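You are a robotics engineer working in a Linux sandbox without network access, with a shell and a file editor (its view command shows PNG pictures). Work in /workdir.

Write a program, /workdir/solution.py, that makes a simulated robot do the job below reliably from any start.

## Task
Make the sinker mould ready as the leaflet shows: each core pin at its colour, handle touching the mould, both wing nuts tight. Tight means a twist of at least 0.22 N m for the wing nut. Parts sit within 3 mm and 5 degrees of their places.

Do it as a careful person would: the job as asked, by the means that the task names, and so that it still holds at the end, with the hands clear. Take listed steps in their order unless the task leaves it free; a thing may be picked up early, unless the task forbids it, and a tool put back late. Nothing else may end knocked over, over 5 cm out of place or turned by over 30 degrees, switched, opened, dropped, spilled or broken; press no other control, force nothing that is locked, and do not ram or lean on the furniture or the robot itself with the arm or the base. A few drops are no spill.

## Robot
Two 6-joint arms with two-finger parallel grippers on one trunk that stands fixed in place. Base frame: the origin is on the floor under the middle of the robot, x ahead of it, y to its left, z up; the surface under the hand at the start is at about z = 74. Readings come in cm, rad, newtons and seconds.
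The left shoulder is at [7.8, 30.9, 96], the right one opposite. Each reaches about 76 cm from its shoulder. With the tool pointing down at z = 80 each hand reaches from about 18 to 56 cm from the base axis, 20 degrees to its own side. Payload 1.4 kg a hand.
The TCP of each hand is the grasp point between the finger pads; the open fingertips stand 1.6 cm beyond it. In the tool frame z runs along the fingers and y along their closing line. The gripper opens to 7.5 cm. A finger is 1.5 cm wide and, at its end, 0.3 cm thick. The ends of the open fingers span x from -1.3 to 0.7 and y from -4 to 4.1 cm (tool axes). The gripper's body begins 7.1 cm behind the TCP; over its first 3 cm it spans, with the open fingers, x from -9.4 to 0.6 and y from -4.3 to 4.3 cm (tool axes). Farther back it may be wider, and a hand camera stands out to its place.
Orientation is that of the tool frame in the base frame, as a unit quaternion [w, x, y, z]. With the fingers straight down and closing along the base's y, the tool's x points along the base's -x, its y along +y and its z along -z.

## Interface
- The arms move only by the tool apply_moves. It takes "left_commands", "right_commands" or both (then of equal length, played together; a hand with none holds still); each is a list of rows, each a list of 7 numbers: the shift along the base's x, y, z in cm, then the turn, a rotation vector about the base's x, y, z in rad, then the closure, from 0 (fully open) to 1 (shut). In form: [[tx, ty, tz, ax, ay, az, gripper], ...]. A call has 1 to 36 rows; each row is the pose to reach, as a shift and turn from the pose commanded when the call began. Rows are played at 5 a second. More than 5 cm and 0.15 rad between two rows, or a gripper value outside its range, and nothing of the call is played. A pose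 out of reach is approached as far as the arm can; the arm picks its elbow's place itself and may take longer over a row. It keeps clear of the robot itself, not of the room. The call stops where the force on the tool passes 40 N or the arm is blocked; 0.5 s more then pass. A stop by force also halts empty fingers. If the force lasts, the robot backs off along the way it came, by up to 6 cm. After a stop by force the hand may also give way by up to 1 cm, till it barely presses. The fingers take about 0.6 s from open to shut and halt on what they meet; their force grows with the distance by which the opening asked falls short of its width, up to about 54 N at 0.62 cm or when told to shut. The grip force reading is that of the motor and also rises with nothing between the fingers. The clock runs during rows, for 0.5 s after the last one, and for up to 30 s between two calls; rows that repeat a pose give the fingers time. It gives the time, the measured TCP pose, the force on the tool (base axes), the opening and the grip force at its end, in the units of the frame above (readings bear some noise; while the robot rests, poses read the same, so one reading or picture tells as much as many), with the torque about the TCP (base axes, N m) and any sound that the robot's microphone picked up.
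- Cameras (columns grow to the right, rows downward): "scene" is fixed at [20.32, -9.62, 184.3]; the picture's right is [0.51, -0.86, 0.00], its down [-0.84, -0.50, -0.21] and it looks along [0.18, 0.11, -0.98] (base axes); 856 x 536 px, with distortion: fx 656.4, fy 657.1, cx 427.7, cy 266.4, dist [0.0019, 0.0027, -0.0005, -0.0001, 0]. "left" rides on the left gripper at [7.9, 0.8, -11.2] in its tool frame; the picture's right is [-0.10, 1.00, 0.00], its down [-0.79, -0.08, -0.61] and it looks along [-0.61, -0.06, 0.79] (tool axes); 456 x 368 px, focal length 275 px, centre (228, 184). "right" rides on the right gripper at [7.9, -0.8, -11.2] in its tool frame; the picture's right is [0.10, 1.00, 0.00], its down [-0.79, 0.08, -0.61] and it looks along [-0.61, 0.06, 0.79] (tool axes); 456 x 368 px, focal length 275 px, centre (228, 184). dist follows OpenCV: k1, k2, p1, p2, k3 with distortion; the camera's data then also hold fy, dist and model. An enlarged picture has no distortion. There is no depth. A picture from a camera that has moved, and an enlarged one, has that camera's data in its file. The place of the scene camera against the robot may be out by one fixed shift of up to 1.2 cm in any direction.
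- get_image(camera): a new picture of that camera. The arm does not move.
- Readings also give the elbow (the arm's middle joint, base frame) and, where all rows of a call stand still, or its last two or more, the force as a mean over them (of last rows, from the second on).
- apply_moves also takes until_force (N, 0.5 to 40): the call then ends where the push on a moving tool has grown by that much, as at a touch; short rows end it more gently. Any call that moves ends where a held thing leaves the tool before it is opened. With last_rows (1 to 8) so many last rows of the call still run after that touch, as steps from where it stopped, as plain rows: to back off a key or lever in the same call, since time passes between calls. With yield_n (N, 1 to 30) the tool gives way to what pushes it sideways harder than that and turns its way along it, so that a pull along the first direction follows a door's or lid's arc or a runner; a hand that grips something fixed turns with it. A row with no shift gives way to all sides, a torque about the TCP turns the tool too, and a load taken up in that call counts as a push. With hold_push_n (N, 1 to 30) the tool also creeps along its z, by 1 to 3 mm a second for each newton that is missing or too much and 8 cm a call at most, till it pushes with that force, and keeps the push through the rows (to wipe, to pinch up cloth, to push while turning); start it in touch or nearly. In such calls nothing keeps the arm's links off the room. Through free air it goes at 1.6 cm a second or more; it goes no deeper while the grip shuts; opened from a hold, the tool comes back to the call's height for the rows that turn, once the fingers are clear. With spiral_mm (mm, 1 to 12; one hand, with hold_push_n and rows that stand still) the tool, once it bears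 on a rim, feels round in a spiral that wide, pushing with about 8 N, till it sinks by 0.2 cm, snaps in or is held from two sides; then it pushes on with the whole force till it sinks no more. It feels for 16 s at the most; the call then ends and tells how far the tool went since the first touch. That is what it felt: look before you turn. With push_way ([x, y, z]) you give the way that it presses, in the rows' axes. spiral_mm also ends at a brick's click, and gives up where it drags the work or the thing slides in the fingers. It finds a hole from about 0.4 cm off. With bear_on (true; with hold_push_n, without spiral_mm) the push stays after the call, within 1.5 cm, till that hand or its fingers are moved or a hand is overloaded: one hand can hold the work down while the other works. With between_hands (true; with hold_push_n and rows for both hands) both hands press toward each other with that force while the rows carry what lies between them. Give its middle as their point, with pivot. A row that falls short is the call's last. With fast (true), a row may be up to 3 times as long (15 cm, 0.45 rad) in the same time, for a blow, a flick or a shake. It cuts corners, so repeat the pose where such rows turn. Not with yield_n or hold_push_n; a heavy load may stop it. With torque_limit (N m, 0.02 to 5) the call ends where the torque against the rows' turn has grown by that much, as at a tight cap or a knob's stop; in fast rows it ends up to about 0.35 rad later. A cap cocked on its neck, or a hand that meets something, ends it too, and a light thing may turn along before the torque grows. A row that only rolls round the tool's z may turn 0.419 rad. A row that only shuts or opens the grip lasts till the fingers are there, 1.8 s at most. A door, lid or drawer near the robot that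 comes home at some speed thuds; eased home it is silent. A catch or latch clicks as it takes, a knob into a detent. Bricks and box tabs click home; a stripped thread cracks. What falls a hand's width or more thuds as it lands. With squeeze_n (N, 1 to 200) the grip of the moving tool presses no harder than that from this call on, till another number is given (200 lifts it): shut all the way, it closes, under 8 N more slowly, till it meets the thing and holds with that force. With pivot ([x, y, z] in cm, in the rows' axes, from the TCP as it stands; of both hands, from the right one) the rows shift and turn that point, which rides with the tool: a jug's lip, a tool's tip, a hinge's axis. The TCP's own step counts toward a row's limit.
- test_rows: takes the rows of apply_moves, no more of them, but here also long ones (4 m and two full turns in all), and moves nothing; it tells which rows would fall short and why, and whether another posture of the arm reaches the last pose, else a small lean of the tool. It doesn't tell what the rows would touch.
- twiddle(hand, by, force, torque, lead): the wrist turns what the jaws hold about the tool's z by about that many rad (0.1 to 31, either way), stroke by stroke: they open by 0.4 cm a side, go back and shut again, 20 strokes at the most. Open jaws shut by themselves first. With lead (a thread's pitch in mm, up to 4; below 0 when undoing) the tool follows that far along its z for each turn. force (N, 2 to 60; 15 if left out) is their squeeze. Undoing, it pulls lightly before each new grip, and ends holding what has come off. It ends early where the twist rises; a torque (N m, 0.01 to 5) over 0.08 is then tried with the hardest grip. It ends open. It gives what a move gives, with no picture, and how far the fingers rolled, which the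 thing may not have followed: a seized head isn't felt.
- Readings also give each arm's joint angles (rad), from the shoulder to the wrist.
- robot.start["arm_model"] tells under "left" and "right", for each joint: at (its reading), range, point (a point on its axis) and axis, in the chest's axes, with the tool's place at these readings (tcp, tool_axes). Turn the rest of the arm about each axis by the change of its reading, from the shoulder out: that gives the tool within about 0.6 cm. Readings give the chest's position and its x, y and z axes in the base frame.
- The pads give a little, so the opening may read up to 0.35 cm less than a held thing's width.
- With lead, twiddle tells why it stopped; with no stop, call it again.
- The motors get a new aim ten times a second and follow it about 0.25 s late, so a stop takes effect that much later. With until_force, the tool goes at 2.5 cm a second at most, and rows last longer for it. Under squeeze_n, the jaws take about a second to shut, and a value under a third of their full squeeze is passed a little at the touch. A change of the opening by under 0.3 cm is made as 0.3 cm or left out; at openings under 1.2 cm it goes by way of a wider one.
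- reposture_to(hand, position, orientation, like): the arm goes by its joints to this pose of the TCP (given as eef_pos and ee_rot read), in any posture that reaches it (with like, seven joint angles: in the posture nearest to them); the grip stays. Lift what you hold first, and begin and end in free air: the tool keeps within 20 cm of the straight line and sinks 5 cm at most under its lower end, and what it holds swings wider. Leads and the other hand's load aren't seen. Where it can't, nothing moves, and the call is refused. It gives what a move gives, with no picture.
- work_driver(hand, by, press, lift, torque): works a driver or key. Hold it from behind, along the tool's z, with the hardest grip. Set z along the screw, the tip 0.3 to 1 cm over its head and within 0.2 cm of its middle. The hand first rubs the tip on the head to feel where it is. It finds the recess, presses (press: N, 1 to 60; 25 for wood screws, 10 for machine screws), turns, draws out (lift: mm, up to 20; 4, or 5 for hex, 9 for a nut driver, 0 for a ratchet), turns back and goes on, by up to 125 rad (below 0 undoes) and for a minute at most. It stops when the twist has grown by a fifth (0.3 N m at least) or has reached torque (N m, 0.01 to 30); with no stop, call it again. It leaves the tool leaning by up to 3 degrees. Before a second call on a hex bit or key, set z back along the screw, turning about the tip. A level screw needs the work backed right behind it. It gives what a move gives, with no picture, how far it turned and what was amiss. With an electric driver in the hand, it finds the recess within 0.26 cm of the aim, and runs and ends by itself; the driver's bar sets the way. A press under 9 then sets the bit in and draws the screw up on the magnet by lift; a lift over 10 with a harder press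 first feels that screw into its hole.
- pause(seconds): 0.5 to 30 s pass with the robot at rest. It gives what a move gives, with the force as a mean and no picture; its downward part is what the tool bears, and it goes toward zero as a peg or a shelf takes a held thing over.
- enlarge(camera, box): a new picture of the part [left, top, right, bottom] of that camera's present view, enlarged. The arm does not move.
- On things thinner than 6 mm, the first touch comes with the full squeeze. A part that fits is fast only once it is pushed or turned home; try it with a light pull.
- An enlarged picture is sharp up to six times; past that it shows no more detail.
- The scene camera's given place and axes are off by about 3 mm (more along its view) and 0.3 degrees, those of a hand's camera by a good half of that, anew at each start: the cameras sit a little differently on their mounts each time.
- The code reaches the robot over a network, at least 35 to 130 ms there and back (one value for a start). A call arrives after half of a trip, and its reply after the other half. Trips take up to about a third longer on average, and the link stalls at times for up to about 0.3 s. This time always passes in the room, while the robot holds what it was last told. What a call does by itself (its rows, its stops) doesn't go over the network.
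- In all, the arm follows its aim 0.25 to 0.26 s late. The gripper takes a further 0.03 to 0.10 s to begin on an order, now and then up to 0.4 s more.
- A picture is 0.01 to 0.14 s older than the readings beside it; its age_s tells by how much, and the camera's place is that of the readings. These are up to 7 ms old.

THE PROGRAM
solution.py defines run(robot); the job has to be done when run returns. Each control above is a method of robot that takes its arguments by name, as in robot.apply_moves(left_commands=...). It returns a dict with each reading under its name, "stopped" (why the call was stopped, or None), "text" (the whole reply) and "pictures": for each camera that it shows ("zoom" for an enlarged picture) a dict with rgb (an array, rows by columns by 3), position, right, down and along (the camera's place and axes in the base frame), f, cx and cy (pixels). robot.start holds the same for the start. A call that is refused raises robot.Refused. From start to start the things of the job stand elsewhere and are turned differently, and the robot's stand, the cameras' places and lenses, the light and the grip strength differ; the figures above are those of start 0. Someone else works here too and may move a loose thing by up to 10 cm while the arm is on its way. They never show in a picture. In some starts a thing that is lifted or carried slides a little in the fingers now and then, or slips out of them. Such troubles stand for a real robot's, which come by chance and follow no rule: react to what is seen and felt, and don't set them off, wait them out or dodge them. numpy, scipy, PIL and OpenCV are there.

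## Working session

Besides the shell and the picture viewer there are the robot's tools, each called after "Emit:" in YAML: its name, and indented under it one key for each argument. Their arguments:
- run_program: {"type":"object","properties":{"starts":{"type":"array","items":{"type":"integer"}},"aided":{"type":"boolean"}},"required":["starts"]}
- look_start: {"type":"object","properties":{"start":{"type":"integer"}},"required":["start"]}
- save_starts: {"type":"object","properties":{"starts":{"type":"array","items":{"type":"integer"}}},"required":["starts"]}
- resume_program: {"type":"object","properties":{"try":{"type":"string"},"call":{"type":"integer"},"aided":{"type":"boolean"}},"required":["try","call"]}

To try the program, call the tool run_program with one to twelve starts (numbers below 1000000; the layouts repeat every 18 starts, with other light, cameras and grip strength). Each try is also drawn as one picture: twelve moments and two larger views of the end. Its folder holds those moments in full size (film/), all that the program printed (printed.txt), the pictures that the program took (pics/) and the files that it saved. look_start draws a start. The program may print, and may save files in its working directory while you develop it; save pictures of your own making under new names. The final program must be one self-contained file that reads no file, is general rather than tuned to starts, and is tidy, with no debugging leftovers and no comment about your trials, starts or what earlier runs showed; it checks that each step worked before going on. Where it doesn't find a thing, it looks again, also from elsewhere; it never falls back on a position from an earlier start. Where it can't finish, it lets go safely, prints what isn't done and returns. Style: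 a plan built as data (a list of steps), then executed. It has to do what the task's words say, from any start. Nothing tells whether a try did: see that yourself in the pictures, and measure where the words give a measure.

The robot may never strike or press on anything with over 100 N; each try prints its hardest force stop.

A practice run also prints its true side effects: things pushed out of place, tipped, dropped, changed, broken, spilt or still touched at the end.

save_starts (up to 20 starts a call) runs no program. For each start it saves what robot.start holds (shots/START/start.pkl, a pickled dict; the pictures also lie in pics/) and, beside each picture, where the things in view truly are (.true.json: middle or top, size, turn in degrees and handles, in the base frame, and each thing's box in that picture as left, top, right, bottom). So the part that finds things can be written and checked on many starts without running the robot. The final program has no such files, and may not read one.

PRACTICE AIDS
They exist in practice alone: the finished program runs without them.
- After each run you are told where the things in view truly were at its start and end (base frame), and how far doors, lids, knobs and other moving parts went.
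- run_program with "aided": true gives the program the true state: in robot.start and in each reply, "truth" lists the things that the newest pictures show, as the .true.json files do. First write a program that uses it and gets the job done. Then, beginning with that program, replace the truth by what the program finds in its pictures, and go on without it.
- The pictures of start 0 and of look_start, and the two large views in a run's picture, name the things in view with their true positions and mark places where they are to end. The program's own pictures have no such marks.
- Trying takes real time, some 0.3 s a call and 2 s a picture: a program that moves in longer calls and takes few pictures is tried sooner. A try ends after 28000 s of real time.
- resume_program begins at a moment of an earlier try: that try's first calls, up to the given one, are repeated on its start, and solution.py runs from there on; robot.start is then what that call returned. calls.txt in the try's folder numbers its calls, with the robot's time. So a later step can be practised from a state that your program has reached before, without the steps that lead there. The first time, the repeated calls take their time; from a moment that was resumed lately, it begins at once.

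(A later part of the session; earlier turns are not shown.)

```bash
cd /workdir/dev; cat p90_hands.py p92_nuts.py
```

```text
# ---------------------------------------------------------------- picking up and putting down

SLIP = spread_of((0.3, 0.03, 0.3), (1.5, 9, 3))


class Hands(Bench):
    """Moves parts about."""

    def __init__(self, robot):
        super().__init__(robot)
        self.span, self.wobble = 0.0, None

    def free_spots(self, part):
        """Up to three places on the table with room for the part and the fingers: in the middle and to each side."""
        grid = np.array([(x, y, TABLE) for x in range(28, 44, 2) for y in range(-36, 37, 3)], float)
        room = min(part.shape.radius + 3.5, 9)
        for shape, T in self.obstacles(part):
            grid = grid[shape.distances(T, grid + 0.5 * EZ, room) >= room]
        return [min(grid, key=lambda spot: norm(spot[:2] - (32, y))) for y in (0, 18, -18) if len(grid)]

    def plan_route(self, name, seats):
        """The loose part of this name that is easiest to bring to one of the seats, and its route."""
        arms, best = list(self.arms.values()), (None, None)
        for stops in (0, 1, 2):
            for part in self.loose(name) if best[1] is None or (stops == 1 and best[1].cost > STOP + 2) else []:
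                bound = best[1].cost if best[1] else math.inf
                route = best_route(arms, part.kind, part.T, seats, self.free_spots(part), self.obstacles(part), stops, bound)
                best = (part, route) if route else best
        if best[1] is None:
            raise Trouble('neither arm can bring the %s to its place' % name)
        return best

    def fetch(self, name, seats):
        """Takes up a part of this name so that it can be brought to one of the seats, and gives that move.

        On the way the part may be put on the table, to be stood up or left to the other arm."""
        for _ in range(4):
            if not self.loose(name):
                self.hunt(name, self.last_seen, 1)
            if not self.loose(name):
                raise Trouble('a %s could not be found' % name)
            part, route = self.plan_route(name, seats)
            self.pick(part, route.move)
            if route.stop is None:
                return route.move
            self.set_down(route.move.arm, route.move.goal, route.move.release, route.stop)
        raise Trouble('the %s does not lie as it should' % name)

    def grasp(self, part, move):
        """Shuts the fingers on the part as the move says."""
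        arm, held = move.arm, inv(move.pick) @ part.T
        out = way_out(move.pick)
        clear = (apply(part.T, part.shape.points) @ out).max() - (apply(move.pick, arm.gripper()[0].points) @ out).min() + 0.4
        arm.closure = 1 - move.opening / JAWS
        self.travel(arm, shifted(move.pick, max(HOVER, clear + 1) * out))
        for height in (clear, 0.25, 0):
            self.look(arm)
            if not self.observe(arm, part, 0.9 if height == clear else 0.3):
                self.refind(part)
                raise Trouble('the %s is not where it was' % part.name)
            target = part.T @ inv(held)
            if clearance(target, move.opening, self.obstacles(part)) < -0.25:
                raise Trouble('there is no room for the fingers at the %s' % part.name)
            if height:
                arm.line_to(shifted(target, height * out), 0.8)
            if height != 0.25:
                arm.settle(shifted(target, height * out), (0, 0, 1), 0.1, 0.3 if height else 0.1, 2.5)
        arm.grip(0)
        if not -0.45 < arm.width - move.width < 0.25:
            width = arm.width
            self.let_go(arm, move.opening)
            part.spread = part.spread + spread_of(0.3, 10)
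            raise Trouble('the fingers closed to %.1f cm on the %s' % (width, part.name))
        self.holding, self.held, self.span = part, self.gripped(inv(arm.tool()) @ part.T, held), move.width
        self.wobble = spread_of((0.08, 0.03, 0.08), (1, 3, 2))

    def pick(self, part, move):
        arm = move.arm
        self.grasp(part, move)
        arm.payload = part.kind.mass
        arm.line_to(shifted(arm.tool(), HOVER * EZ), 0.7, free=False)
        self.look(arm)
        self.check_hold(arm)

    @staticmethod
    def gripped(before, planned):
        """Where the closing fingers bring a part: it keeps its place along their faces."""
        miss = gap(before, planned)
        return nudge(planned, miss * (1, 0, 1, 0, 1, 0))

    def check_hold(self, arm):
        """Measures how the part sits in the hand."""
        part, tool = self.holding, arm.tool()
        part.put(part.anchor, tool @ self.held, part.spread)
        if arm.width < 0.4 * self.span:
            raise Trouble('the %s has left the fingers' % part.name)
        view, others = self.close_up(arm, part)[0].moved(arm.eye()), [(shape, inv(tool) @ T) for shape, T in self.in_view(arm, part)]
        firm = sight(view, others, part.shape, self.held, self.wobble + spread_of(0.01, 0.2))
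        slid = sight(view, others, part.shape, self.held, self.wobble + SLIP, 0.8)
        seen = slid if slid.quality > firm.quality + 0.08 else firm
        if seen.quality < 0.25:
            raise Trouble('the %s has shifted in the fingers' % part.name)
        sightline = unit(apply(self.held, part.shape.solids[0].middle) - arm.eye()[:3, 3])
        if seen is firm and part.shape.radius < 3:  # The size of a small part tells its distance worse than the grasp did.
            seen = seen._replace(T=shifted(seen.T, sightline * (sightline @ gap(self.held, seen.T)[:3])))
        self.held, self.wobble = seen.T, seen.spread

    def let_go(self, arm, opening):
        """Opens the fingers and draws them off."""
        if self.holding:
            T = arm.tool() @ self.held
            self.holding.put(self.nearest_fixture(T[:3, 3]), T, spread_of(0.25, 6))
        self.holding, arm.payload = None, 0.0
        arm.aim_here()
        arm.grip(opening)
        arm.line_to(shifted(arm.tool(), HOVER * way_out(arm.tool())), 0.8, free=False)
        arm.resync()

    def set_down(self, arm, goal, opening, stop):
        """Puts the part on the table at a goal frame, and sees whether it comes to lie at the stop."""
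        part = self.holding
        self.travel(arm, shifted(goal @ inv(self.held), 2 * EZ))
        self.look(arm)
        self.check_hold(arm)
        target = shifted(goal @ inv(self.held), 0.2 * EZ)
        arm.line_to(shifted(target, 0.2 * EZ), 0.5)
        arm.settle(target, self.held[:3, 3], 0.4, 0.15, 2)
        arm.feel(1.5)
        stop = shifted(stop, ((arm.tool() @ self.held)[:3, 3] - goal[:3, 3]) * (1, 1, 0))
        self.let_go(arm, opening + 0.8)
        part.put(part.anchor, stop, spread_of((0.5, 0.5, 0.1), (3, 3, 12)))
        self.look(arm)
        if not self.observe(arm, part, 1.2):
            self.refind(part)

    def put_aside(self, arm):
        """Gets rid of the part in the hand, on a free piece of the table."""
        part, kind = self.holding, self.holding.kind
        for rest in kind.rests:
            for spot in sorted(self.free_spots(part), key=lambda spot: norm(spot - shoulder(arm.hand))):
                goals = set_downs(kind, rest, spot, arm.tool() @ self.held, self.held)
                _, goal, opening = placings(arm, self.held, goals, self.span, self.obstacles())
                if goal is not None:
                    return self.set_down(arm, goal, opening, at_rest(kind, rest, goal, spot))
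        goal = standing(part.shape, DOWN @ self.held[:3, :3], self.free_spots(part)[0])
        self.set_down(arm, goal, self.span + 1.4, goal)

    def comes_up(self, arm):
        """Lifts the part in the hand. If it is caught on something, the hand goes back. Tells whether it came."""
        start, placed = arm.tool(), self.placed(arm)[:3, 3]
        if any(norm((placed - stud)[:2]) < 0.4 for stud in STUDS.values()) and placed[2] < STUD_TOP - 0.2:
            return False
        arm.line_to(shifted(start, HOVER * EZ), 0.5, free=False)
        if arm.tool()[2, 3] > start[2, 3] + HOVER - 1.5:
            return True
        arm.line_to(start, 0.5, free=False)
        return False

    def free_hand(self, arm, patience):
        """Empties the hand: on the table while there is patience and the part comes along, else where it is."""
        if self.holding and arm.width > 0.4 * self.span and patience and self.comes_up(arm):
            arm.resync()
            self.put_aside(arm)
        else:
            self.let_go(arm, max(arm.width + 1.4 * (arm.closure == 1), (1 - arm.closure) * JAWS))

    def recover(self):
        """Brings the hand clear and empty after trouble, and finds the part that it held."""
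        part = self.holding
        for patience in (2, 1, 0) if self.active else ():
            with contextlib.suppress(Trouble):
                self.free_hand(self.active, patience)
                break
        if part in self.parts:
            with contextlib.suppress(Trouble):
                self.refind(part)

    # Work at the mould. Frames and points are in the mould's frame here.

    def placed(self, arm):
        """The held part's frame."""
        return inv(self.mould.T) @ arm.tool() @ self.held

    def watch(self, arm, point):
        """Measures the mould round one of its points, and the part in the hand. Tells whether the mould showed."""
        seen = self.look(arm, (apply(self.mould.T, point), 9))
        self.check_hold(arm)
        return self.mould in seen

    def align(self, arm, goal, point, height, across, turn):
        """Brings the part so high over its goal that lowering the shoulder will land it there.

        point is the point at which that counts most; across (cm) and turn (degrees) are the tolerances."""
        pulses = blind = 0
        for _ in range(5):
            blind = 0 if self.watch(arm, point) else blind + 1
            if blind > 2:
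                raise Trouble('the mould is not where it was')
            tip = apply(self.held @ inv(goal), point)
            way = arm.descent(tip)
            target = shifted(self.mould.T @ goal @ inv(self.held), way * height / way[2])
            miss = gap(target, arm.tool())
            if norm(miss[:3]) > 1.1 or miss[2] > 0.5 * height or pulses == 8:
                arm.line_to(shifted(target, 0.4 * EZ), 0.6, free=miss[2] < 0)
            pulses = arm.settle(target, tip, across, 0.16, turn, way)
            if norm(miss[:3]) < 0.4 and not pulses:
                return

    def touched(self, arm, point, sunk):
        """The part has come down on a surface that it seems to be so far under: it must be nearer to the camera."""
        sightline = unit(apply(inv(arm.tool()) @ self.mould.T, point) - arm.eye()[:3, 3])
        rise = -(arm.tool()[:3, :3] @ sightline)[2]
        self.held = shifted(self.held, sightline * float(np.clip(-sunk * rise / (rise ** 2 + 0.01), -0.5, 0.5)))

    def lower(self, arm, top, bottom):
        """Lets the part come down to a height at which it may touch, and wiggles it on toward a lower one."""
        for force in (2, 3, 4):
            arm.feel(force)
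            if self.placed(arm)[2, 3] < top + 0.15:
                break
        start = self.placed(arm)
        for _ in range(4):
            before = self.placed(arm)
            if before[2, 3] < bottom or norm(gap(before, start)[:2]) > 0.35:
                return
            arm.feel(2, 2.5)
            if before[2, 3] - self.placed(arm)[2, 3] < 0.1:
                return

    def engage(self, arm, entry, point, depth, approach):
        """Lowers the part from its entry pose into a hole or over a stud, by depth or more."""
        for attempt in range(10):
            aside = 0.07 * (attempt > 2) * vec(math.cos(2.4 * attempt), math.sin(2.4 * attempt), 0)
            self.align(arm, shifted(entry, aside), point + aside, *approach)
            with contextlib.suppress(Stopped):
                self.lower(arm, entry[2, 3], entry[2, 3] - depth)
            self.watch(arm, point)
            miss = apply(self.placed(arm) @ inv(entry), point) - point
            sunk = entry[2, 3] - self.placed(arm)[2, 3]
            if sunk > depth - 0.15 and norm(miss[:2]) < 0.45:
                return
            if norm(miss[:2]) < 0.45:
                self.touched(arm, point, sunk)
            else:
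                arm.line_to(shifted(arm.tool(), (max(sunk, 0) + 0.8) * EZ), 0.6, free=False)
        raise Trouble('the %s would not go on' % self.holding.name)

    def sink(self, arm, goal):
        """Lowers a part that is on its studs, till it is at its goal or goes no farther."""
        for _ in range(8):
            left = self.placed(arm)[2, 3] - goal[2, 3]
            if left < 0.15:
                return
            arm.line_to(self.mould.T @ shifted(goal, max(0.0, left - 0.7) * EZ) @ inv(self.held), 0.2, free=False)
            if self.placed(arm)[2, 3] - goal[2, 3] > left - 0.15:
                arm.feel(3, 2)
                if self.placed(arm)[2, 3] - goal[2, 3] > left - 0.15:
                    return

    def press(self, point, force):
        """Presses down on a point of the top with the shut fingertips; at the front also rearward, off the pins' handles."""
        at = apply(self.mould.T, point)
        options = [(arm, tool_for(at, spin[:3, 1], rad(lean), 0)) for arm in self.arms.values() for spin in SPINS for lean in range(0, 47, 9)]
        cost, arm, T = min(((strain(arm, T) + (arm is not self.active) + abs(inverse(arm.hand, T)[0][5]), arm, T) for arm, T in options
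                            if clearance(shifted(T, 0.6 * EZ), 0, self.obstacles()) > 0.3), key=lambda option: option[0])
        if cost == math.inf:
            raise Trouble('neither arm can press there')
        arm.closure = 1.0
        self.travel(arm, shifted(T, 2.5 * EZ))
        self.look(arm)
        arm.line_to(shifted(T, apply(self.mould.T, point) - at + 0.5 * EZ), 0.5)
        arm.feel(force / 3)
        arm.push(self.mould.T[:3, :3] @ vec(0, max(0.0, -2.5 * point[1]), -force))
        arm.rock(0, self.mould.T[:3, 0] * 0.5 * force)
        arm.aim_here()
        arm.line_to(shifted(arm.tool(), HOVER * EZ), 0.8, free=False)
        arm.resync()
        return arm
# ---------------------------------------------------------------- screwing the wing nuts

NOTCH, PITCH = rad(6), 0.125
TWIST = 0.45


def nut_grip(at, heading, lean, tips):
    """The tool frame that holds an upright nut by its hub or across the tips of its wings."""
    return tool_for(at + (1.27 if tips else 0.7) * EZ, rot(EZ * heading)[:, 1], lean, 0.6 if tips else 0.42)


Stroke = namedtuple('Stroke', 'notches quarters lean')


class Wrench:
    """The strokes that an arm can make round a stud. A stroke begins with the hand so many quarter turns from the wings."""

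    def __init__(self, arm, at, things):
        self.arm, self.sweeps = arm, {}
        for lean in np.radians([0, 8, 15, 22, 28, 34, 40, 46]):
            grips = [nut_grip(at, k * NOTCH, lean, False) for k in range(60)]
            free = [strain(arm, T) < 3 + 4 * lean and clearance(T, 2.0, things) > 0.05 for T in grips]
            self.sweeps[lean] = [next(n for n in range(61) if n == 60 or not free[k - n]) - 1 for k in range(60)]

    def best(self, wings, enough=30):
        """The stroke from a heading of the wings that goes far enough, with an easy lean and by the hub if it can."""
        k = round(wings / NOTCH)
        strokes = [Stroke(sweeps[(k + 15 * quarters) % 60], quarters, lean) for lean, sweeps in self.sweeps.items() for quarters in range(4)]
        return max(strokes, key=lambda s: min(s.notches, enough) - 4 * abs(s.lean - rad(15)) - 2 * (s.quarters % 2))

    def worth(self):
        """The least number of notches to a stroke."""
        return min(self.best(k * NOTCH).notches for k in range(30))


class Fitter(Hands):
    """Screws nuts down."""

    def read_nut(self, arm, nut):
        """Measures the height and the heading of a nut on its stud. Tells whether it is there."""
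        view, others = self.close_up(arm, nut)
        spread = spread_of((0.02, 0.02, 0.12), (0.7, 0.7, 8)) + self.mould.doubt(arm, nut.middle())
        seen = sight(view, others, NUT, nut.T, spread, 0.3)
        if seen.quality < 0.8:
            tries = [sight(view, others, NUT, nut.T @ spin, spread + spread_of((0, 0, 0.25), 0), 0.4) for spin in SPINS[:12]]
            seen = max(tries, key=lambda s: s.quality * s.count)
        if seen.quality < 0.55:
            return False
        nut.put(self.mould, flat(*nut.T[:2, 3], (seen.T[2, 3] + nut.T[2, 3]) / 2, yaw_of(seen.T)), seen.spread)
        return True

    def take_hold(self, wrench, nut, enough):
        """Grips the nut, and gives the angle through which it can be turned from there."""
        arm, lift = wrench.arm, 0.0
        for _ in range(6):
            wings = yaw_of(nut.T)
            stroke = wrench.best(wings, enough)
            tips = stroke.quarters % 2
            width, heading = TIPS if tips else HUB, wings + stroke.quarters * math.pi / 2
            arm.closure = 1 - (width + 2.7) / JAWS
            self.travel(arm, shifted(nut_grip(nut.T[:3, 3], heading, stroke.lean, tips), 2.2 * EZ))
            self.look(arm, (nut.middle(), 9))
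            if not self.read_nut(arm, nut):
                raise Trouble('the nut is not on its stud')
            if abs(wrap(yaw_of(nut.T) - wings, math.pi)) > rad(6 if tips else 22):
                continue
            target = nut_grip(nut.T[:3, 3] + lift * EZ, heading, stroke.lean, tips)
            arm.line_to(shifted(target, 0.1 * EZ), 0.6)
            arm.settle(target, (0, 0, 1), 0.16, 0.14, 3)
            arm.grip(0)
            if -0.4 < arm.width - width < 0.2:
                return stroke.notches * NOTCH
            lift += 0.15 if arm.width > width else -0.15
            self.let_go(arm, width + 2.7)
        raise Trouble('the nut could not be gripped')

    def turn_nut(self, arm, nut, angle, pace):
        """Turns the gripped nut on by an angle. Tells whether the twist rose to its limit before that."""
        start, axis, n = arm.tool(), frame(nut.T[:3, 3]), int(angle / pace) + 1
        turns = [flat(0, 0, -PITCH * a / (2 * math.pi), -a) for a in np.linspace(0, angle, n + 1)[1:]]
        try:
            arm.follow([arm.joints_for(axis @ turn @ inv(axis) @ start) for turn in turns], free=False, torque_limit=TWIST)
            limited = False
        except Stopped as stop:
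            if 'torque' not in str(stop):
                raise
            limited = True
        done = max(0.0, angle + wrap(yaw_of(start @ inv(arm.tool())) - angle) - limited * rad(25))
        nut.put(self.mould, nut.T @ flat(0, 0, -PITCH * done / (2 * math.pi), -done), nut.spread)
        return limited

    def screw_down(self, nut, seat):
        """Turns a nut that is on its stud, stroke by stroke, till it is on its seat and twice stands up to the full twist."""
        wrench = max((Wrench(arm, seat[:3, 3], self.obstacles(nut)) for arm in self.arms.values()), key=Wrench.worth)
        if wrench.worth() < 4:
            raise Trouble('neither arm can reach round the nut')
        arm, limited, total = wrench.arm, 0, 0.0
        while total < 2 * math.pi * 1.5 / PITCH:
            angle = self.take_hold(wrench, nut, 12 if limited else 30)
            height, wings = nut.T[2, 3] - seat[2, 3], yaw_of(nut.T)
            limited = limited + 1 if self.turn_nut(arm, nut, angle, 0.12 if height > 0.1 else 0.07) else 0
            self.let_go(arm, arm.width + 2.8)
            total += max(angle, 1.0)
            if limited > 1:
                self.look(arm, (nut.middle(), 9))
                if self.read_nut(arm, nut) and abs(wrap(wings - yaw_of(nut.T), math.pi)) < rad(12):
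                    if height > 0.25:
                        raise Trouble('the nut is stuck above its seat')
                    return
        raise Trouble('the nut does not get tight')
```

```bash
cd /workdir/dev; cat p93_slide.py p95_job.py xr.py; cat S L
```

```text
# ---------------------------------------------------------------- sliding the fixtures

HANDY = 46.0  # How far ahead of the robot the mould is easy to work on.
HANDLES = {'mould': [stud + (STUD_TOP - 0.7) * EZ for stud in STUDS.values()], 'clamp board': WASHER_PEGS[1:]}
FRONTS = {'mould': [vec(x, -2.8, -1.0) for x in (-11.4, 11.4)], 'clamp board': [vec(x, -8.5, 0.6) for x in (-10, 10)]}
FOOTING = 12.0  # The radius at which the table's friction holds a fixture against turning.


class Slider(Fitter):
    """Slides a fixture over the table, one end at a time."""

    def lanes(self, fixture, most):
        """For each thing on the table, how far, up to so much, the fixture can come toward the robot without nearing it."""
        low, high = fixture.shape.points.min(0), fixture.shape.points.max(0)
        rim = np.array([(x, low[1] + y, low[2] + 0.5) for x in np.linspace(low[0] - 1, high[0] + 1, 21) for y in (0, 4, 8)])
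        lanes = {}
        for thing in (thing for thing in (*self.fixtures, *self.parts) if thing is not fixture):
            rooms = [thing.shape.distances(thing.T, apply(fixture.T, rim - way * EY)).min() for way in np.arange(0, most + 1)]
            lanes[thing] = min([most] + [way - 1 for way, room in enumerate(rooms) if room < min(1.0, rooms[0] - 0.1)])
        return lanes

    def stance(self, point, depth, way, width, leans):
        """The arm and the tool frame that best bring the fingertips to a point, and along a way from there."""
        frames = [tool_for(point, spin[:3, 1], rad(lean), depth) for spin in SPINS for lean in leans]
        options = [(max(strain(arm, shifted(T, by)) for by in (0 * way, way, 2 * EZ)), arm, T) for arm in self.arms.values() for T in frames]
        for cost, arm, T in sorted(options, key=lambda option: option[0]):
            if cost < math.inf and clearance(T, width, self.obstacles()) > 0.2:
                return arm, T
        raise Trouble('neither arm can get at it')

    def approach(self, arm, fixture, T, width):
        """Brings the tool to a frame at the fixture from above."""
        pose, arm.closure = inv(fixture.T) @ T, 1 - width / JAWS
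        self.travel(arm, shifted(T, 4.5 * EZ))
        if fixture not in self.look(arm):
            raise Trouble('it is not where it was')
        arm.line_to(shifted(fixture.T @ pose, 0.2 * EZ), 0.7)
        arm.settle(fixture.T @ pose, (0, 0, 1), 0.25, 0.18, 3)

    def pull(self, fixture, handle, way):
        """Takes a stud or a peg between the fingers and draws it along."""
        arm, T = self.stance(apply(fixture.T, handle), 0.6, way, 4.4, range(0, 51, 5))
        self.approach(arm, fixture, T, 4.4)
        arm.grip(0)
        if not 0.4 < arm.width < 2.5:
            raise Trouble('the fingers missed their hold')
        self.drag(arm, fixture, handle, way, 0.0)
        self.let_go(arm, 4.4)

    def shove(self, fixture, front, way):
        """Pushes a point of the front along with the shut fingers, leaning so that their sloping edge stands upright."""
        ahead, point = fixture.T[:3, 1], apply(fixture.T, front)
        arm, T = self.stance(point - 1.6 * ahead, 0.3, way + ahead, 0, (35, 40))
        self.approach(arm, fixture, T, 0)
        self.drag(arm, fixture, front, way, ahead @ (apply(fixture.T, front) - apply(arm.tool(), (FINGER[0, 1], 0, FINGER[0, 0]))))
        arm.line_to(shifted(arm.tool(), -ahead), 0.5, free=False)
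        arm.line_to(shifted(arm.tool(), 5 * EZ), 0.8, free=False)
        arm.resync()

    def drag(self, arm, fixture, point, way, play):
        """Moves the hand that bears on a point of the fixture after so much play, and reckons how the fixture follows."""
        start, lever = shifted(arm.tool(), play * unit(way)), fixture.T[:3, :3] @ (point * (1, 1, 0))
        try:
            arm.haul(way + play * unit(way))
        finally:
            moved = gap(arm.tool(), start)[:3] * (1, 1, 0)
            turn = np.cross(lever, moved) / (FOOTING ** 2 + lever @ lever)
            fixture.forget(nudge(fixture.T, np.r_[moved + lever - rot(turn) @ lever, turn]), vec(0.8, 0.8, rad(4)))

    def slide_to(self, fixture, goal, method):
        """Pulls or shoves a fixture till it is about level with a goal frame. Tells whether it is."""
        for part in self.parts:
            if part.anchor is fixture and not part.home and not self.rides_on(part, fixture):
                part.put(self.pin_board, part.T, part.spread)
        points, way = (HANDLES[fixture.name], -goal[:3, 1]) if method == self.pull else (FRONTS[fixture.name], goal[:3, 1])
        least, idle = math.inf, 0
        while idle < 3:
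            left = [way @ (apply(goal, point) - apply(fixture.T, point)) for point in points]
            if max(left) < 1.2:
                return True
            least, idle = min(least, sum(left)), idle + (sum(left) > least - 0.7)
            try:
                method(fixture, points[np.argmax(left)], way * min(max(left), max(left) - min(left) + 6))
            except Trouble as trouble:
                print('sliding the %s: %s' % (fixture.name, trouble))
                self.recover()
            self.check_fixtures([fixture])
        return False

    def rides_on(self, part, fixture):
        under = part.middle() * (1, 1, 0) + (TABLE + 0.5) * EZ
        return fixture.shape.distances(fixture.T, under[None])[0] < 0
# ---------------------------------------------------------------- the job

# A step: the part that it is about, if any, that part's seat in the mould's frame, the method that gets it there,
# and the titles of the earlier steps whose parts it covers.
Step = namedtuple('Step', 'title part seat method covers', defaults=[()])

# How a part goes in: the heights over its seat at which it enters, is surely in, and may be let go;
# then the height from which it is lowered, and the tolerances there across (cm) and in its turn (degrees).
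Entry = namedtuple('Entry', 'meets caught releases approach')
ENTRIES = {'dowel': Entry(1.6, 0.95, [0.8], (0.35, 0.05, 1.5)),
           'top': Entry(STUD_TOP, STUD_TOP - 0.8, [0.2, 0.7, 1.2, 1.8, 2.4], (0.5, 0.06, (1, 1, 0.3))),
           'washer': Entry(1.9, 1.25, [1.0], (0.35, 0.06, 2)),
           'nut': Entry(0.8, 0.2, [0.0], (0.35, 0.06, 2))}
GONE = np.full(6, 99.0)


class Job(Slider):
    """Carries out steps, and keeps track of which of them hold."""

    def __init__(self, robot):
        super().__init__(robot)
        self.plan, self.done = [], {}

    # The methods of the steps.

    def draw_mould(self, step):
        """Slides the mould to where the arms work well, as far as the table before it is free."""
        way = min(self.lanes(self.mould, self.mould.T[0, 3] - HANDY).values())
        if way > 2.5:
            self.slide_to(self.mould, self.mould.T @ frame(-way * EY), self.pull)
        self.done[step.title] = self.mould

    def draw_board(self, step):
        """Slides the clamp board nearer while the top lies on it beyond the arms' reach."""
        board = self.clamp_board
        for top in 2 * self.loose('top'):
            if self.rides_on(top, board) and not self.hold_for(top, top.T):
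                for thing, way in self.lanes(board, 6).items():
                    if way < 6 and thing in self.parts:
                        self.move_aside(thing)
                self.slide_to(board, board.T @ frame(-min(self.lanes(board, 6).values()) * EY), self.pull)
        self.done[step.title] = board

    def put_back(self, step, fixture):
        if not self.slide_to(fixture, self.origins[fixture.name] @ frame(-1.5 * EY), self.shove):
            raise Trouble('the %s would not slide back' % fixture.name)
        self.done[step.title] = fixture

    def return_mould(self, step):
        self.put_back(step, self.mould)

    def return_board(self, step):
        self.put_back(step, self.clamp_board)

    def hold_for(self, part, pose):
        """A move that grips a part in a pose and lets go of it there, or None."""
        return best_move(list(self.arms.values()), part.kind, pose, lambda held: [(pose, 0)], self.obstacles(part))

    def bring(self, step, rises):
        """Takes up the step's part. Gives the arm, the seat as the part is turned, and the height and opening at which to let go."""
        alike = SPINS if step.part == 'nut' else KINDS[step.part].alike
        move = self.fetch(step.part, [(self.mould.T @ shifted(step.seat, rise * EZ) @ turn, rise - rises[0]) for rise in rises for turn in alike])
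        goal = inv(self.mould.T) @ move.goal
        return move.arm, frame(step.seat[:3, 3], goal), goal[2, 3] - step.seat[2, 3], move.release

    def hover(self, arm, goal):
        self.travel(arm, self.mould.T @ goal @ inv(self.held))

    def put_on(self, step):
        """Lets a part down into its hole or over its studs."""
        entry = ENTRIES[step.part]
        arm, seat, rise, opening = self.bring(step, entry.releases)
        self.hover(arm, shifted(seat, (entry.meets + 2.5) * EZ))
        point = seat[:3, 3] * (1, 1, 0) + EZ * (0 if step.part == 'dowel' else STUD_TOP)
        self.engage(arm, shifted(seat, entry.meets * EZ), point, entry.meets - entry.caught, entry.approach)
        if step.part == 'top':
            self.sink(arm, shifted(seat, rise * EZ))
        if step.part == 'nut':
            seat = flat(*seat[:3, 3], yaw_of(self.placed(arm)))
        self.leave(arm, step, seat, opening)
        if step.part == 'top':
            self.press(vec(0, -1.6, TOP_THICK), 10)

    def lay_in(self, step):
        """Lays a pin in its groove and slides it in."""
        arm, seat, _, opening = self.bring(step, [0.0])
        self.hover(arm, shifted(seat, 2.5 * EZ))
        for _ in range(4):
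            self.align(arm, shifted(seat, -0.4 * EY), seat[:3, 3] * (1, 0, 0), 0.45, 0.05, (2, 2, 0.6))
            arm.feel(2)
            arm.feel(1.5, 1.5)
            self.watch(arm, seat[:3, 3])
            miss = gap(self.placed(arm), seat)
            if abs(miss[0]) < 0.15 and miss[2] < 0.25:
                self.slide_in(arm, seat)
                return self.leave(arm, step, seat, opening)
        raise Trouble('the %s would not lie in its groove' % step.part)

    def slide_in(self, arm, seat):
        """Pushes the pin in the hand along its groove till its handle touches the mould."""
        for force in (3, 4, 6):
            arm.push(self.mould.T[:3, :3] @ vec(0, force, -1))
            self.watch(arm, seat[:3, 3])
            if self.placed(arm)[1, 3] > seat[1, 3] - 0.1:
                return

    def tighten(self, step):
        nut = self.done[step.covers[-1]]
        self.screw_down(nut, self.mould.T @ step.seat)
        self.done[step.title] = nut

    def leave(self, arm, step, seat, opening):
        """Lets go of the step's part on its seat."""
        part = self.holding
        self.let_go(arm, opening)
        part.put(self.mould, self.mould.T @ seat, spread_of(0.03, 0.5))
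        part.home, self.done[step.title] = True, part

    # Checks and repairs.

    def miss(self, arm, part):
        """How far a part is off its seat, as a nudge in the mould's axes, seen from where the arm last looked.

        It is GONE if the part does not show where it should, and None if too little of that place shows."""
        view, others = self.close_up(arm, part)
        if part.name == 'dowel' and any(other.name == 'top' for other in self.done.values()):
            end = apply(part.T, [0.25 * spin[:3, 0] + 1.4 * EZ * np.sign(part.T[2, 2]) for spin in SPINS])
            if not view.inside(view.project(end)).all() or arm.gripper()[0].blocks(arm.tool(), view.camera[:3, 3], end, 0.2).any():
                return None
            return np.zeros(6) if paint_at(view, end) == 'yellow' else GONE
        if len(edges(view, part.shape, part.T, others)) < (350 if part.name == 'top' else 45):
            return None
        if part.name == 'nut':
            return np.zeros(6) if self.read_nut(arm, part) and part.local[2, 3] < STUD_TOP - 0.5 else GONE
        leeway = spread_of((0.04, 0.4, 0.08) if part.kind.name == 'pin' else (0.04, 0.04, 0.4), 4, self.mould.T)
        seen = sight(view, others, part.shape, part.T, leeway + self.mould.doubt(arm, part.middle()), 0.6)
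        return turned_by(self.mould.T).T @ gap(seen.T, part.T) if seen.quality > (0.45 if part.name == 'washer' else 0.6) else GONE

    def inspect(self, part):
        """The part's miss, looked at again from other sides while it seems to be off its seat."""
        misses = []
        for bearing in (None, 0, 30, -30):
            if bearing is not None:
                self.go_and_see(part.middle(), 30 if part.name == 'top' else 20, bearing)
            miss = self.miss(self.active, part) if self.active else None
            if miss is not None:
                if seated(part, miss):
                    return miss
                misses.append(miss)
        return min(misses, key=norm, default=np.zeros(6))

    def mend(self, part, miss):
        """Pushes a pin or the top home if it is just short of its seat. Tells whether it was."""
        if part.name == 'top' and norm(miss[:2]) < 0.4 and miss[2] < 2:
            self.look(self.press(vec(np.clip(-300 * miss[4], -6, 6), np.clip(30 * miss[3], -1.7, 1.7), TOP_THICK), 12))
            return True
        if part.kind.name != 'pin' or max(abs(miss[0]), abs(miss[2])) > 0.2 or abs(miss[1]) > 1.5:
            return False
        seat, pose = part.local, shifted(part.T, self.mould.T[:3, 1] * miss[1])
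        move = self.hold_for(part, pose)
        if move:
            part.put(self.mould, pose, spread_of((0.04, 0.15, 0.04), 1, self.mould.T))
            try:
                self.grasp(part, move)
                self.slide_in(move.arm, seat)
                self.let_go(move.arm, move.release)
            except Trouble:
                self.recover()
            part.put(self.mould, self.mould.T @ seat, spread_of(0.03, 0.5))
            self.look(move.arm)
        return move is not None

    def review(self, titles):
        """Makes sure that the parts of these steps are on their seats."""
        if self.active and titles:
            self.look(self.active)
        for title in titles:
            part = self.done[title]
            miss = self.inspect(part)
            for _ in range(3):
                if not seated(part, miss) and self.mend(part, miss):
                    miss = self.inspect(part)
            if not seated(part, miss / 2):
                self.undo(part)
                self.refind(part)
                raise Trouble('not as it should be: ' + title)

    def undo(self, part):
        """Counts the steps about this part as not done."""
        self.done = {title: other for title, other in self.done.items() if other is not part}
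        part.home, self.mould.closed = False, self.mould.closed and part.name != 'top'

    def move_aside(self, part):
        """Moves a part to a free piece of the table. Tells whether an arm could."""
        kind, arms = part.kind, list(self.arms.values())
        for rest, spot in itertools.product(kind.rests, self.free_spots(part)):
            move = best_move(arms, kind, part.T, functools.partial(set_downs, kind, rest, spot, part.T), self.obstacles(part))
            if move:
                self.undo(part)
                self.pick(part, move)
                self.set_down(move.arm, move.goal, move.release, at_rest(kind, rest, move.goal, spot))
                return True
        return False

    def uncover(self, step):
        """Takes off what has been put over a step's seat."""
        for later in reversed(self.plan):
            if later.title in self.done and step.title in later.covers:
                part = self.done[later.title]
                if part.name == 'nut' and part.local[2, 3] < 2.3:
                    raise Trouble('the nut over it is screwed on')
                self.uncover(later)
                if not self.move_aside(part):
                    raise Trouble('the %s over it cannot be taken off' % part.name)

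    def clear_mould(self, step):
        """Takes off what has fallen on the mould, unless it is the very part that the step needs."""
        over = apply(self.mould.T, [(x, y, z) for x in range(-12, 13) for y in range(-4, 3) for z in (0.5, 1.9)])
        for part in [part for part in self.parts if not part.home]:
            if self.loose(step.part) != [part] and part.shape.distances(part.T, over).min() < 0.4:
                self.move_aside(part)

    # The run.

    def carry_out(self, plan):
        """Does the first step that does not hold, till all do or one keeps failing. One that fits no part is then passed over."""
        self.plan, troubles = plan, Counter()
        while True:
            step = next((step for step in plan if step.title not in self.done and (step.part or troubles[step.title] < 2)), None)
            try:
                if step is None:
                    return self.review([step.title for step in plan if step.part not in (None, 'dowel')])
                if troubles[step.title] in (2, 4):
                    self.check_fixtures(self.fixtures)
                self.clear_mould(step)
                self.uncover(step)
                self.review(step.covers)
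                step.method(self, step)
                self.review([step.title, *step.covers] if step.part else [])
                self.mould.closed |= step.part == 'top'
            except Trouble as trouble:
                title = step.title if step else 'last look'
                print('%s: %s' % (title, trouble))
                troubles[title] += 1
                self.recover()
                if troubles[title] > 6:
                    return


def seated(part, miss):
    if part.kind.name == 'pin':
        return miss[1] > -0.14 and norm(miss[:3]) < 0.22 and norm(miss[[3, 5]]) < rad(2.5)
    shift, tilt = {'top': (0.14, 2), 'washer': (0.4, 12)}.get(part.name, (0.2, 4))
    return norm(miss[:3]) < shift and norm(miss[3:5]) < rad(tilt)


def make_plan(colours):
    """The leaflet's steps, for the colours of the labels from left to right."""
    dowels = [Step(side + ' dowel in its hole', 'dowel', frame(HOLES[side] - 0.2 * EZ), Job.put_on) for side in SIDE]
    pins = [Step('%s pin in groove %d' % (colour, i + 1), colour + ' pin', frame((GROOVES[i], -2.8, 0), turn_between(EZ, EY)), Job.lay_in)
            for i, colour in enumerate(colours)]
    top = [Step('top on the mould', 'top', frame(), Job.put_on, [step.title for step in dowels + pins])]
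    washers = [Step(side + ' washer on its stud', 'washer', frame(STUDS[side] + 1.6 * EZ), Job.put_on, [top[0].title])
               for side in SIDE]
    nuts = [Step(side + ' nut on its stud', 'nut', frame(STUDS[side] + 2.5 * EZ), Job.put_on, [washer.title])
            for side, washer in zip(SIDE, washers)]
    tight = [Step(side + ' nut tight', 'nut', frame(STUDS[side] + 1.8 * EZ), Job.tighten, [*nut.covers, nut.title])
             for side, nut in zip(SIDE, nuts)]
    near = [Step('mould within reach for the ' + parts, None, None, Job.draw_mould) for parts in ('dowels', 'pins')]
    return [near[0], *dowels, near[1], *pins,
            Step('top within reach', None, None, Job.draw_board), *top, Step('clamp board in its place', None, None, Job.return_board),
            *washers, *nuts, *tight, Step('mould in its place', None, None, Job.return_mould)]


def run(robot):
    job, plan = Job(robot), None
    for _ in range(2):
        try:
            plan = plan or make_plan(job.take_stock())
        except Trouble as trouble:
            print('looking over the bench: %s' % trouble)
            job.recover()
    if plan:
        job.carry_out(plan)
    for arm in job.arms.values():
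        with contextlib.suppress(Trouble):
            job.park(arm)
    undone = [step.title for step in plan if step.title not in job.done] if plan else ['the whole job']
    print('Not done: ' + '; '.join(undone) if undone else 'The mould is ready.')
exec(open('/workdir/dev/common.py').read())
print=log
def trace(cls,name,after=lambda s,r,*a:'',before=None):
    f=getattr(cls,name)
    def g(s,*a,**k):
        if before:log('>',name,before(s,*a))
        t=time.process_time()
        try:r=f(s,*a,**k)
        except Trouble as e:log('X',name,repr(e));raise
        log('<',name,after(s,r,*a),'cpu %.0f'%(time.process_time()-t) if time.process_time()-t>3 else '');return r
    setattr(cls,name,g)
def key(p):return p.name.split()[0]
def held(s,arm):return f"{where(s,arm)} {[t for t in tru(key(s.holding)) if norm(vec(*t[0])-s.placed(arm)[:3,3])<3.5]}" if s.holding else ''
def pose(p):return p and f'{p.name} {p.middle().round(1)} tilt {deg(tilt_of(p.T)):.0f} yaw {deg(yaw_of(p.T)):.0f}'
trace(Job,'plan_route',lambda s,r,*a:f'{pose(r[0])} {mv(r[1].move)} goal lean {deg(tilt_of(r[1].move.goal@inv(r[0].T)@r[1].move.pick@FLIP)):.0f} stop {None if r[1].stop is None else r[1].stop[:3,3]}')
trace(Job,'pick',lambda s,r,p,m:f'w {m.arm.width} held {s.held[:3,3]} vs plan {gap(s.held,inv(m.pick)@STATE["pT"])}',lambda s,p,m:STATE.update(pT=p.T) or '')
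trace(Job,'align',lambda s,r,arm,*a:held(s,arm))
trace(Job,'touched',lambda s,r,arm,pt,sunk:f'sunk {sunk:.2f} '+held(s,arm))
trace(Job,'engage',lambda s,r,arm,*a:held(s,arm))
trace(Job,'sink',lambda s,r,arm,*a:held(s,arm))
trace(Job,'set_down',lambda s,r,*a:[pose(p) for p in s.parts if not p.home and p.middle()[0]<45 and p.middle()[2]<75.6 and abs(p.middle()[1])<28])
trace(Job,'press',lambda s,r,*a:tru('top'))
trace(Job,'miss',lambda s,r,arm,p:f'{p.name} {None if r is None else "GONE" if r is GONE else str(r[:3])+str(np.degrees(r[3:]).round(1))} {[t for t in tru(key(p)) if norm(vec(*t[0])-p.local[:3,3])<2.2]}')
trace(Job,'take_hold',lambda s,r,w,n,e:f'{w.arm.hand} {deg(r):.0f} deg lean {deg(tilt_of(w.arm.tool()@FLIP)):.0f} w {w.arm.width} z {n.local[2,3]:.2f} yaw {deg(yaw_of(n.local))%180:.0f} {[t for t in tru("nut") if t[0][0]*n.local[0,3]>0]}')
trace(Job,'turn_nut',lambda s,r,a,*x:f'{r} T {a.torque} {tru("nut") if r else ""}')
trace(Job,'take_stock',lambda s,r:f'{r}\n   '+'\n   '.join(pose(p) for p in s.parts if 'pin' not in p.name))
trace(Job,'drag',lambda s,r,arm,f,pt,way,play:f'{arm.hand} {f.name} {pt} {way} play {play:.1f} lean {deg(tilt_of(arm.tool()@FLIP)):.0f} -> {f.T[:2,3]} {deg(yaw_of(f.T)):.0f} F {arm.force}')
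trace(Job,'find_leaflet',lambda s,r:f'{apply(inv(s.mould.T),s.leaflet[:3,3])} {deg(yaw_of(inv(s.mould.T)@s.leaflet)):.0f}')
trace(Job,'check_fixtures',lambda s,r,F:f'{F[0].T[:2,3]} {deg(yaw_of(F[0].T)):.1f} {[(t["centre"],t["yaw"]) for t in STATE["truth"] if F[0].name in t["name"] and "top" not in t["name"]]}')
for n in('comes_up','recover','put_aside','mend','locate','move_aside','refind'):
    if hasattr(Job,n):trace(Job,n,lambda s,r,*a:r)
_unc=Job.clear_mould
def uncover(s,step):
    if not s.holding:save(s,'before '+step.title)
    return _unc(s,step)
Job.clear_mould=uncover
_run,_Job,_stock=run,Job,Job.take_stock
def take_stock(s):
    if not getattr(s,'colours',None):s.colours=_stock(s)
    return s.colours
Job.take_stock=take_stock
def run(robot):
    global Job
    hook(robot)
    if robot.start['time_s']>0:
        B=load(robot,_Job,'/workdir/runs/'+open('/workdir/dev/resume.txt').read().strip())
        class M(type):
            def __call__(c,r):return B
        Job=M('Job',(_Job,),{})
    try:_run(robot)
    except Exception:builtins.print(traceback.format_exc()[-300:]);log(traceback.format_exc())
    finish();LOG.flush()
    L=open('log.txt').read().split('\n');builtins.print('\n'.join([l[:150] for l in L if '] X ' in l][:0]+[l[:150] for l in L[-2:]]))
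#!/usr/bin/env python
"S run: one line a step, with the troubles"
import sys,glob,re
for d in sorted(glob.glob(f'/workdir/runs/{sys.argv[1]}*')):
    out=[];last=None;cnt={}
    def flush():
        if cnt:out.append('('+','.join(f'{k}{v}' for k,v in cnt.items())+')');cnt.clear()
    for l in open(d+'/log.txt'):
        m=re.match(r'\[(\d+) (\d+)s\] (.*)',l)
        if not m:
            if 'Error' in l:out.append('\n  '+l.strip())
            continue
        n,t,x=m.groups()
        x=re.sub(r'stops so far: \d+, the hardest at \d+ N( / )?','',x)
        if re.match(r'  ! \w+ *$',x):continue
        if 'out of reach' in x:cnt['oor']=cnt.get('oor',0)+1;continue
        if x.startswith('CHECKPOINT'):
            flush();w=x.split()[2:];out.append(f"{n}:{w[-1] if 'groove' in x else w[0][0]+w[1][0]+('T' if 'tight' in x else '')}")
        elif x.startswith('< '):
            k=x.split()[1]
            if k in('touched','set_down','press','mend','take_hold','drag','check_fixtures','put_aside'):cnt[k[:5]]=cnt.get(k[:5],0)+1
        elif x.startswith('recognise'):cnt['rec']=cnt.get('rec',0)+1
        elif x.startswith('SURPRISE'):cnt['SURP']=cnt.get('SURP',0)+1
        elif x.startswith('  !'):
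            if 'torque' in x:cnt['tq']=cnt.get('tq',0)+1
            else:flush();out.append(f'\n  {n} {x[4:110]}\n  ')
        elif not x.startswith(('  ','>','X ')):flush();out.append(f'\n  {n} {x[:140]}\n  ')
    flush();print('==',d.split('/')[-1],f'{n} calls {t}s\n  '+re.sub(r'\n\s*\n','\n',' '.join(out)).rstrip()[:2200])
#!/bin/bash
# L run-number [from-call] [to-call] [filter]: condensed log
f=$(ls -d /workdir/runs/$1 /workdir/runs/$1* 2>/dev/null | head -1)/log.txt
awk -v a=${2:-0} -v b=${3:-99999} '{if(match($0,/^\[[0-9]+/))n=substr($0,2,RLENGTH-1)+0; if(n>=a&&n<=b)print}' $f | grep -v -E "stops so far: [0-9]+, the hardest at [0-9]+ N *$" | grep -v -E "${4:-  (fix|sight)|> pick}" | cut -c1-${W:-190} | head -${N:-70}
```

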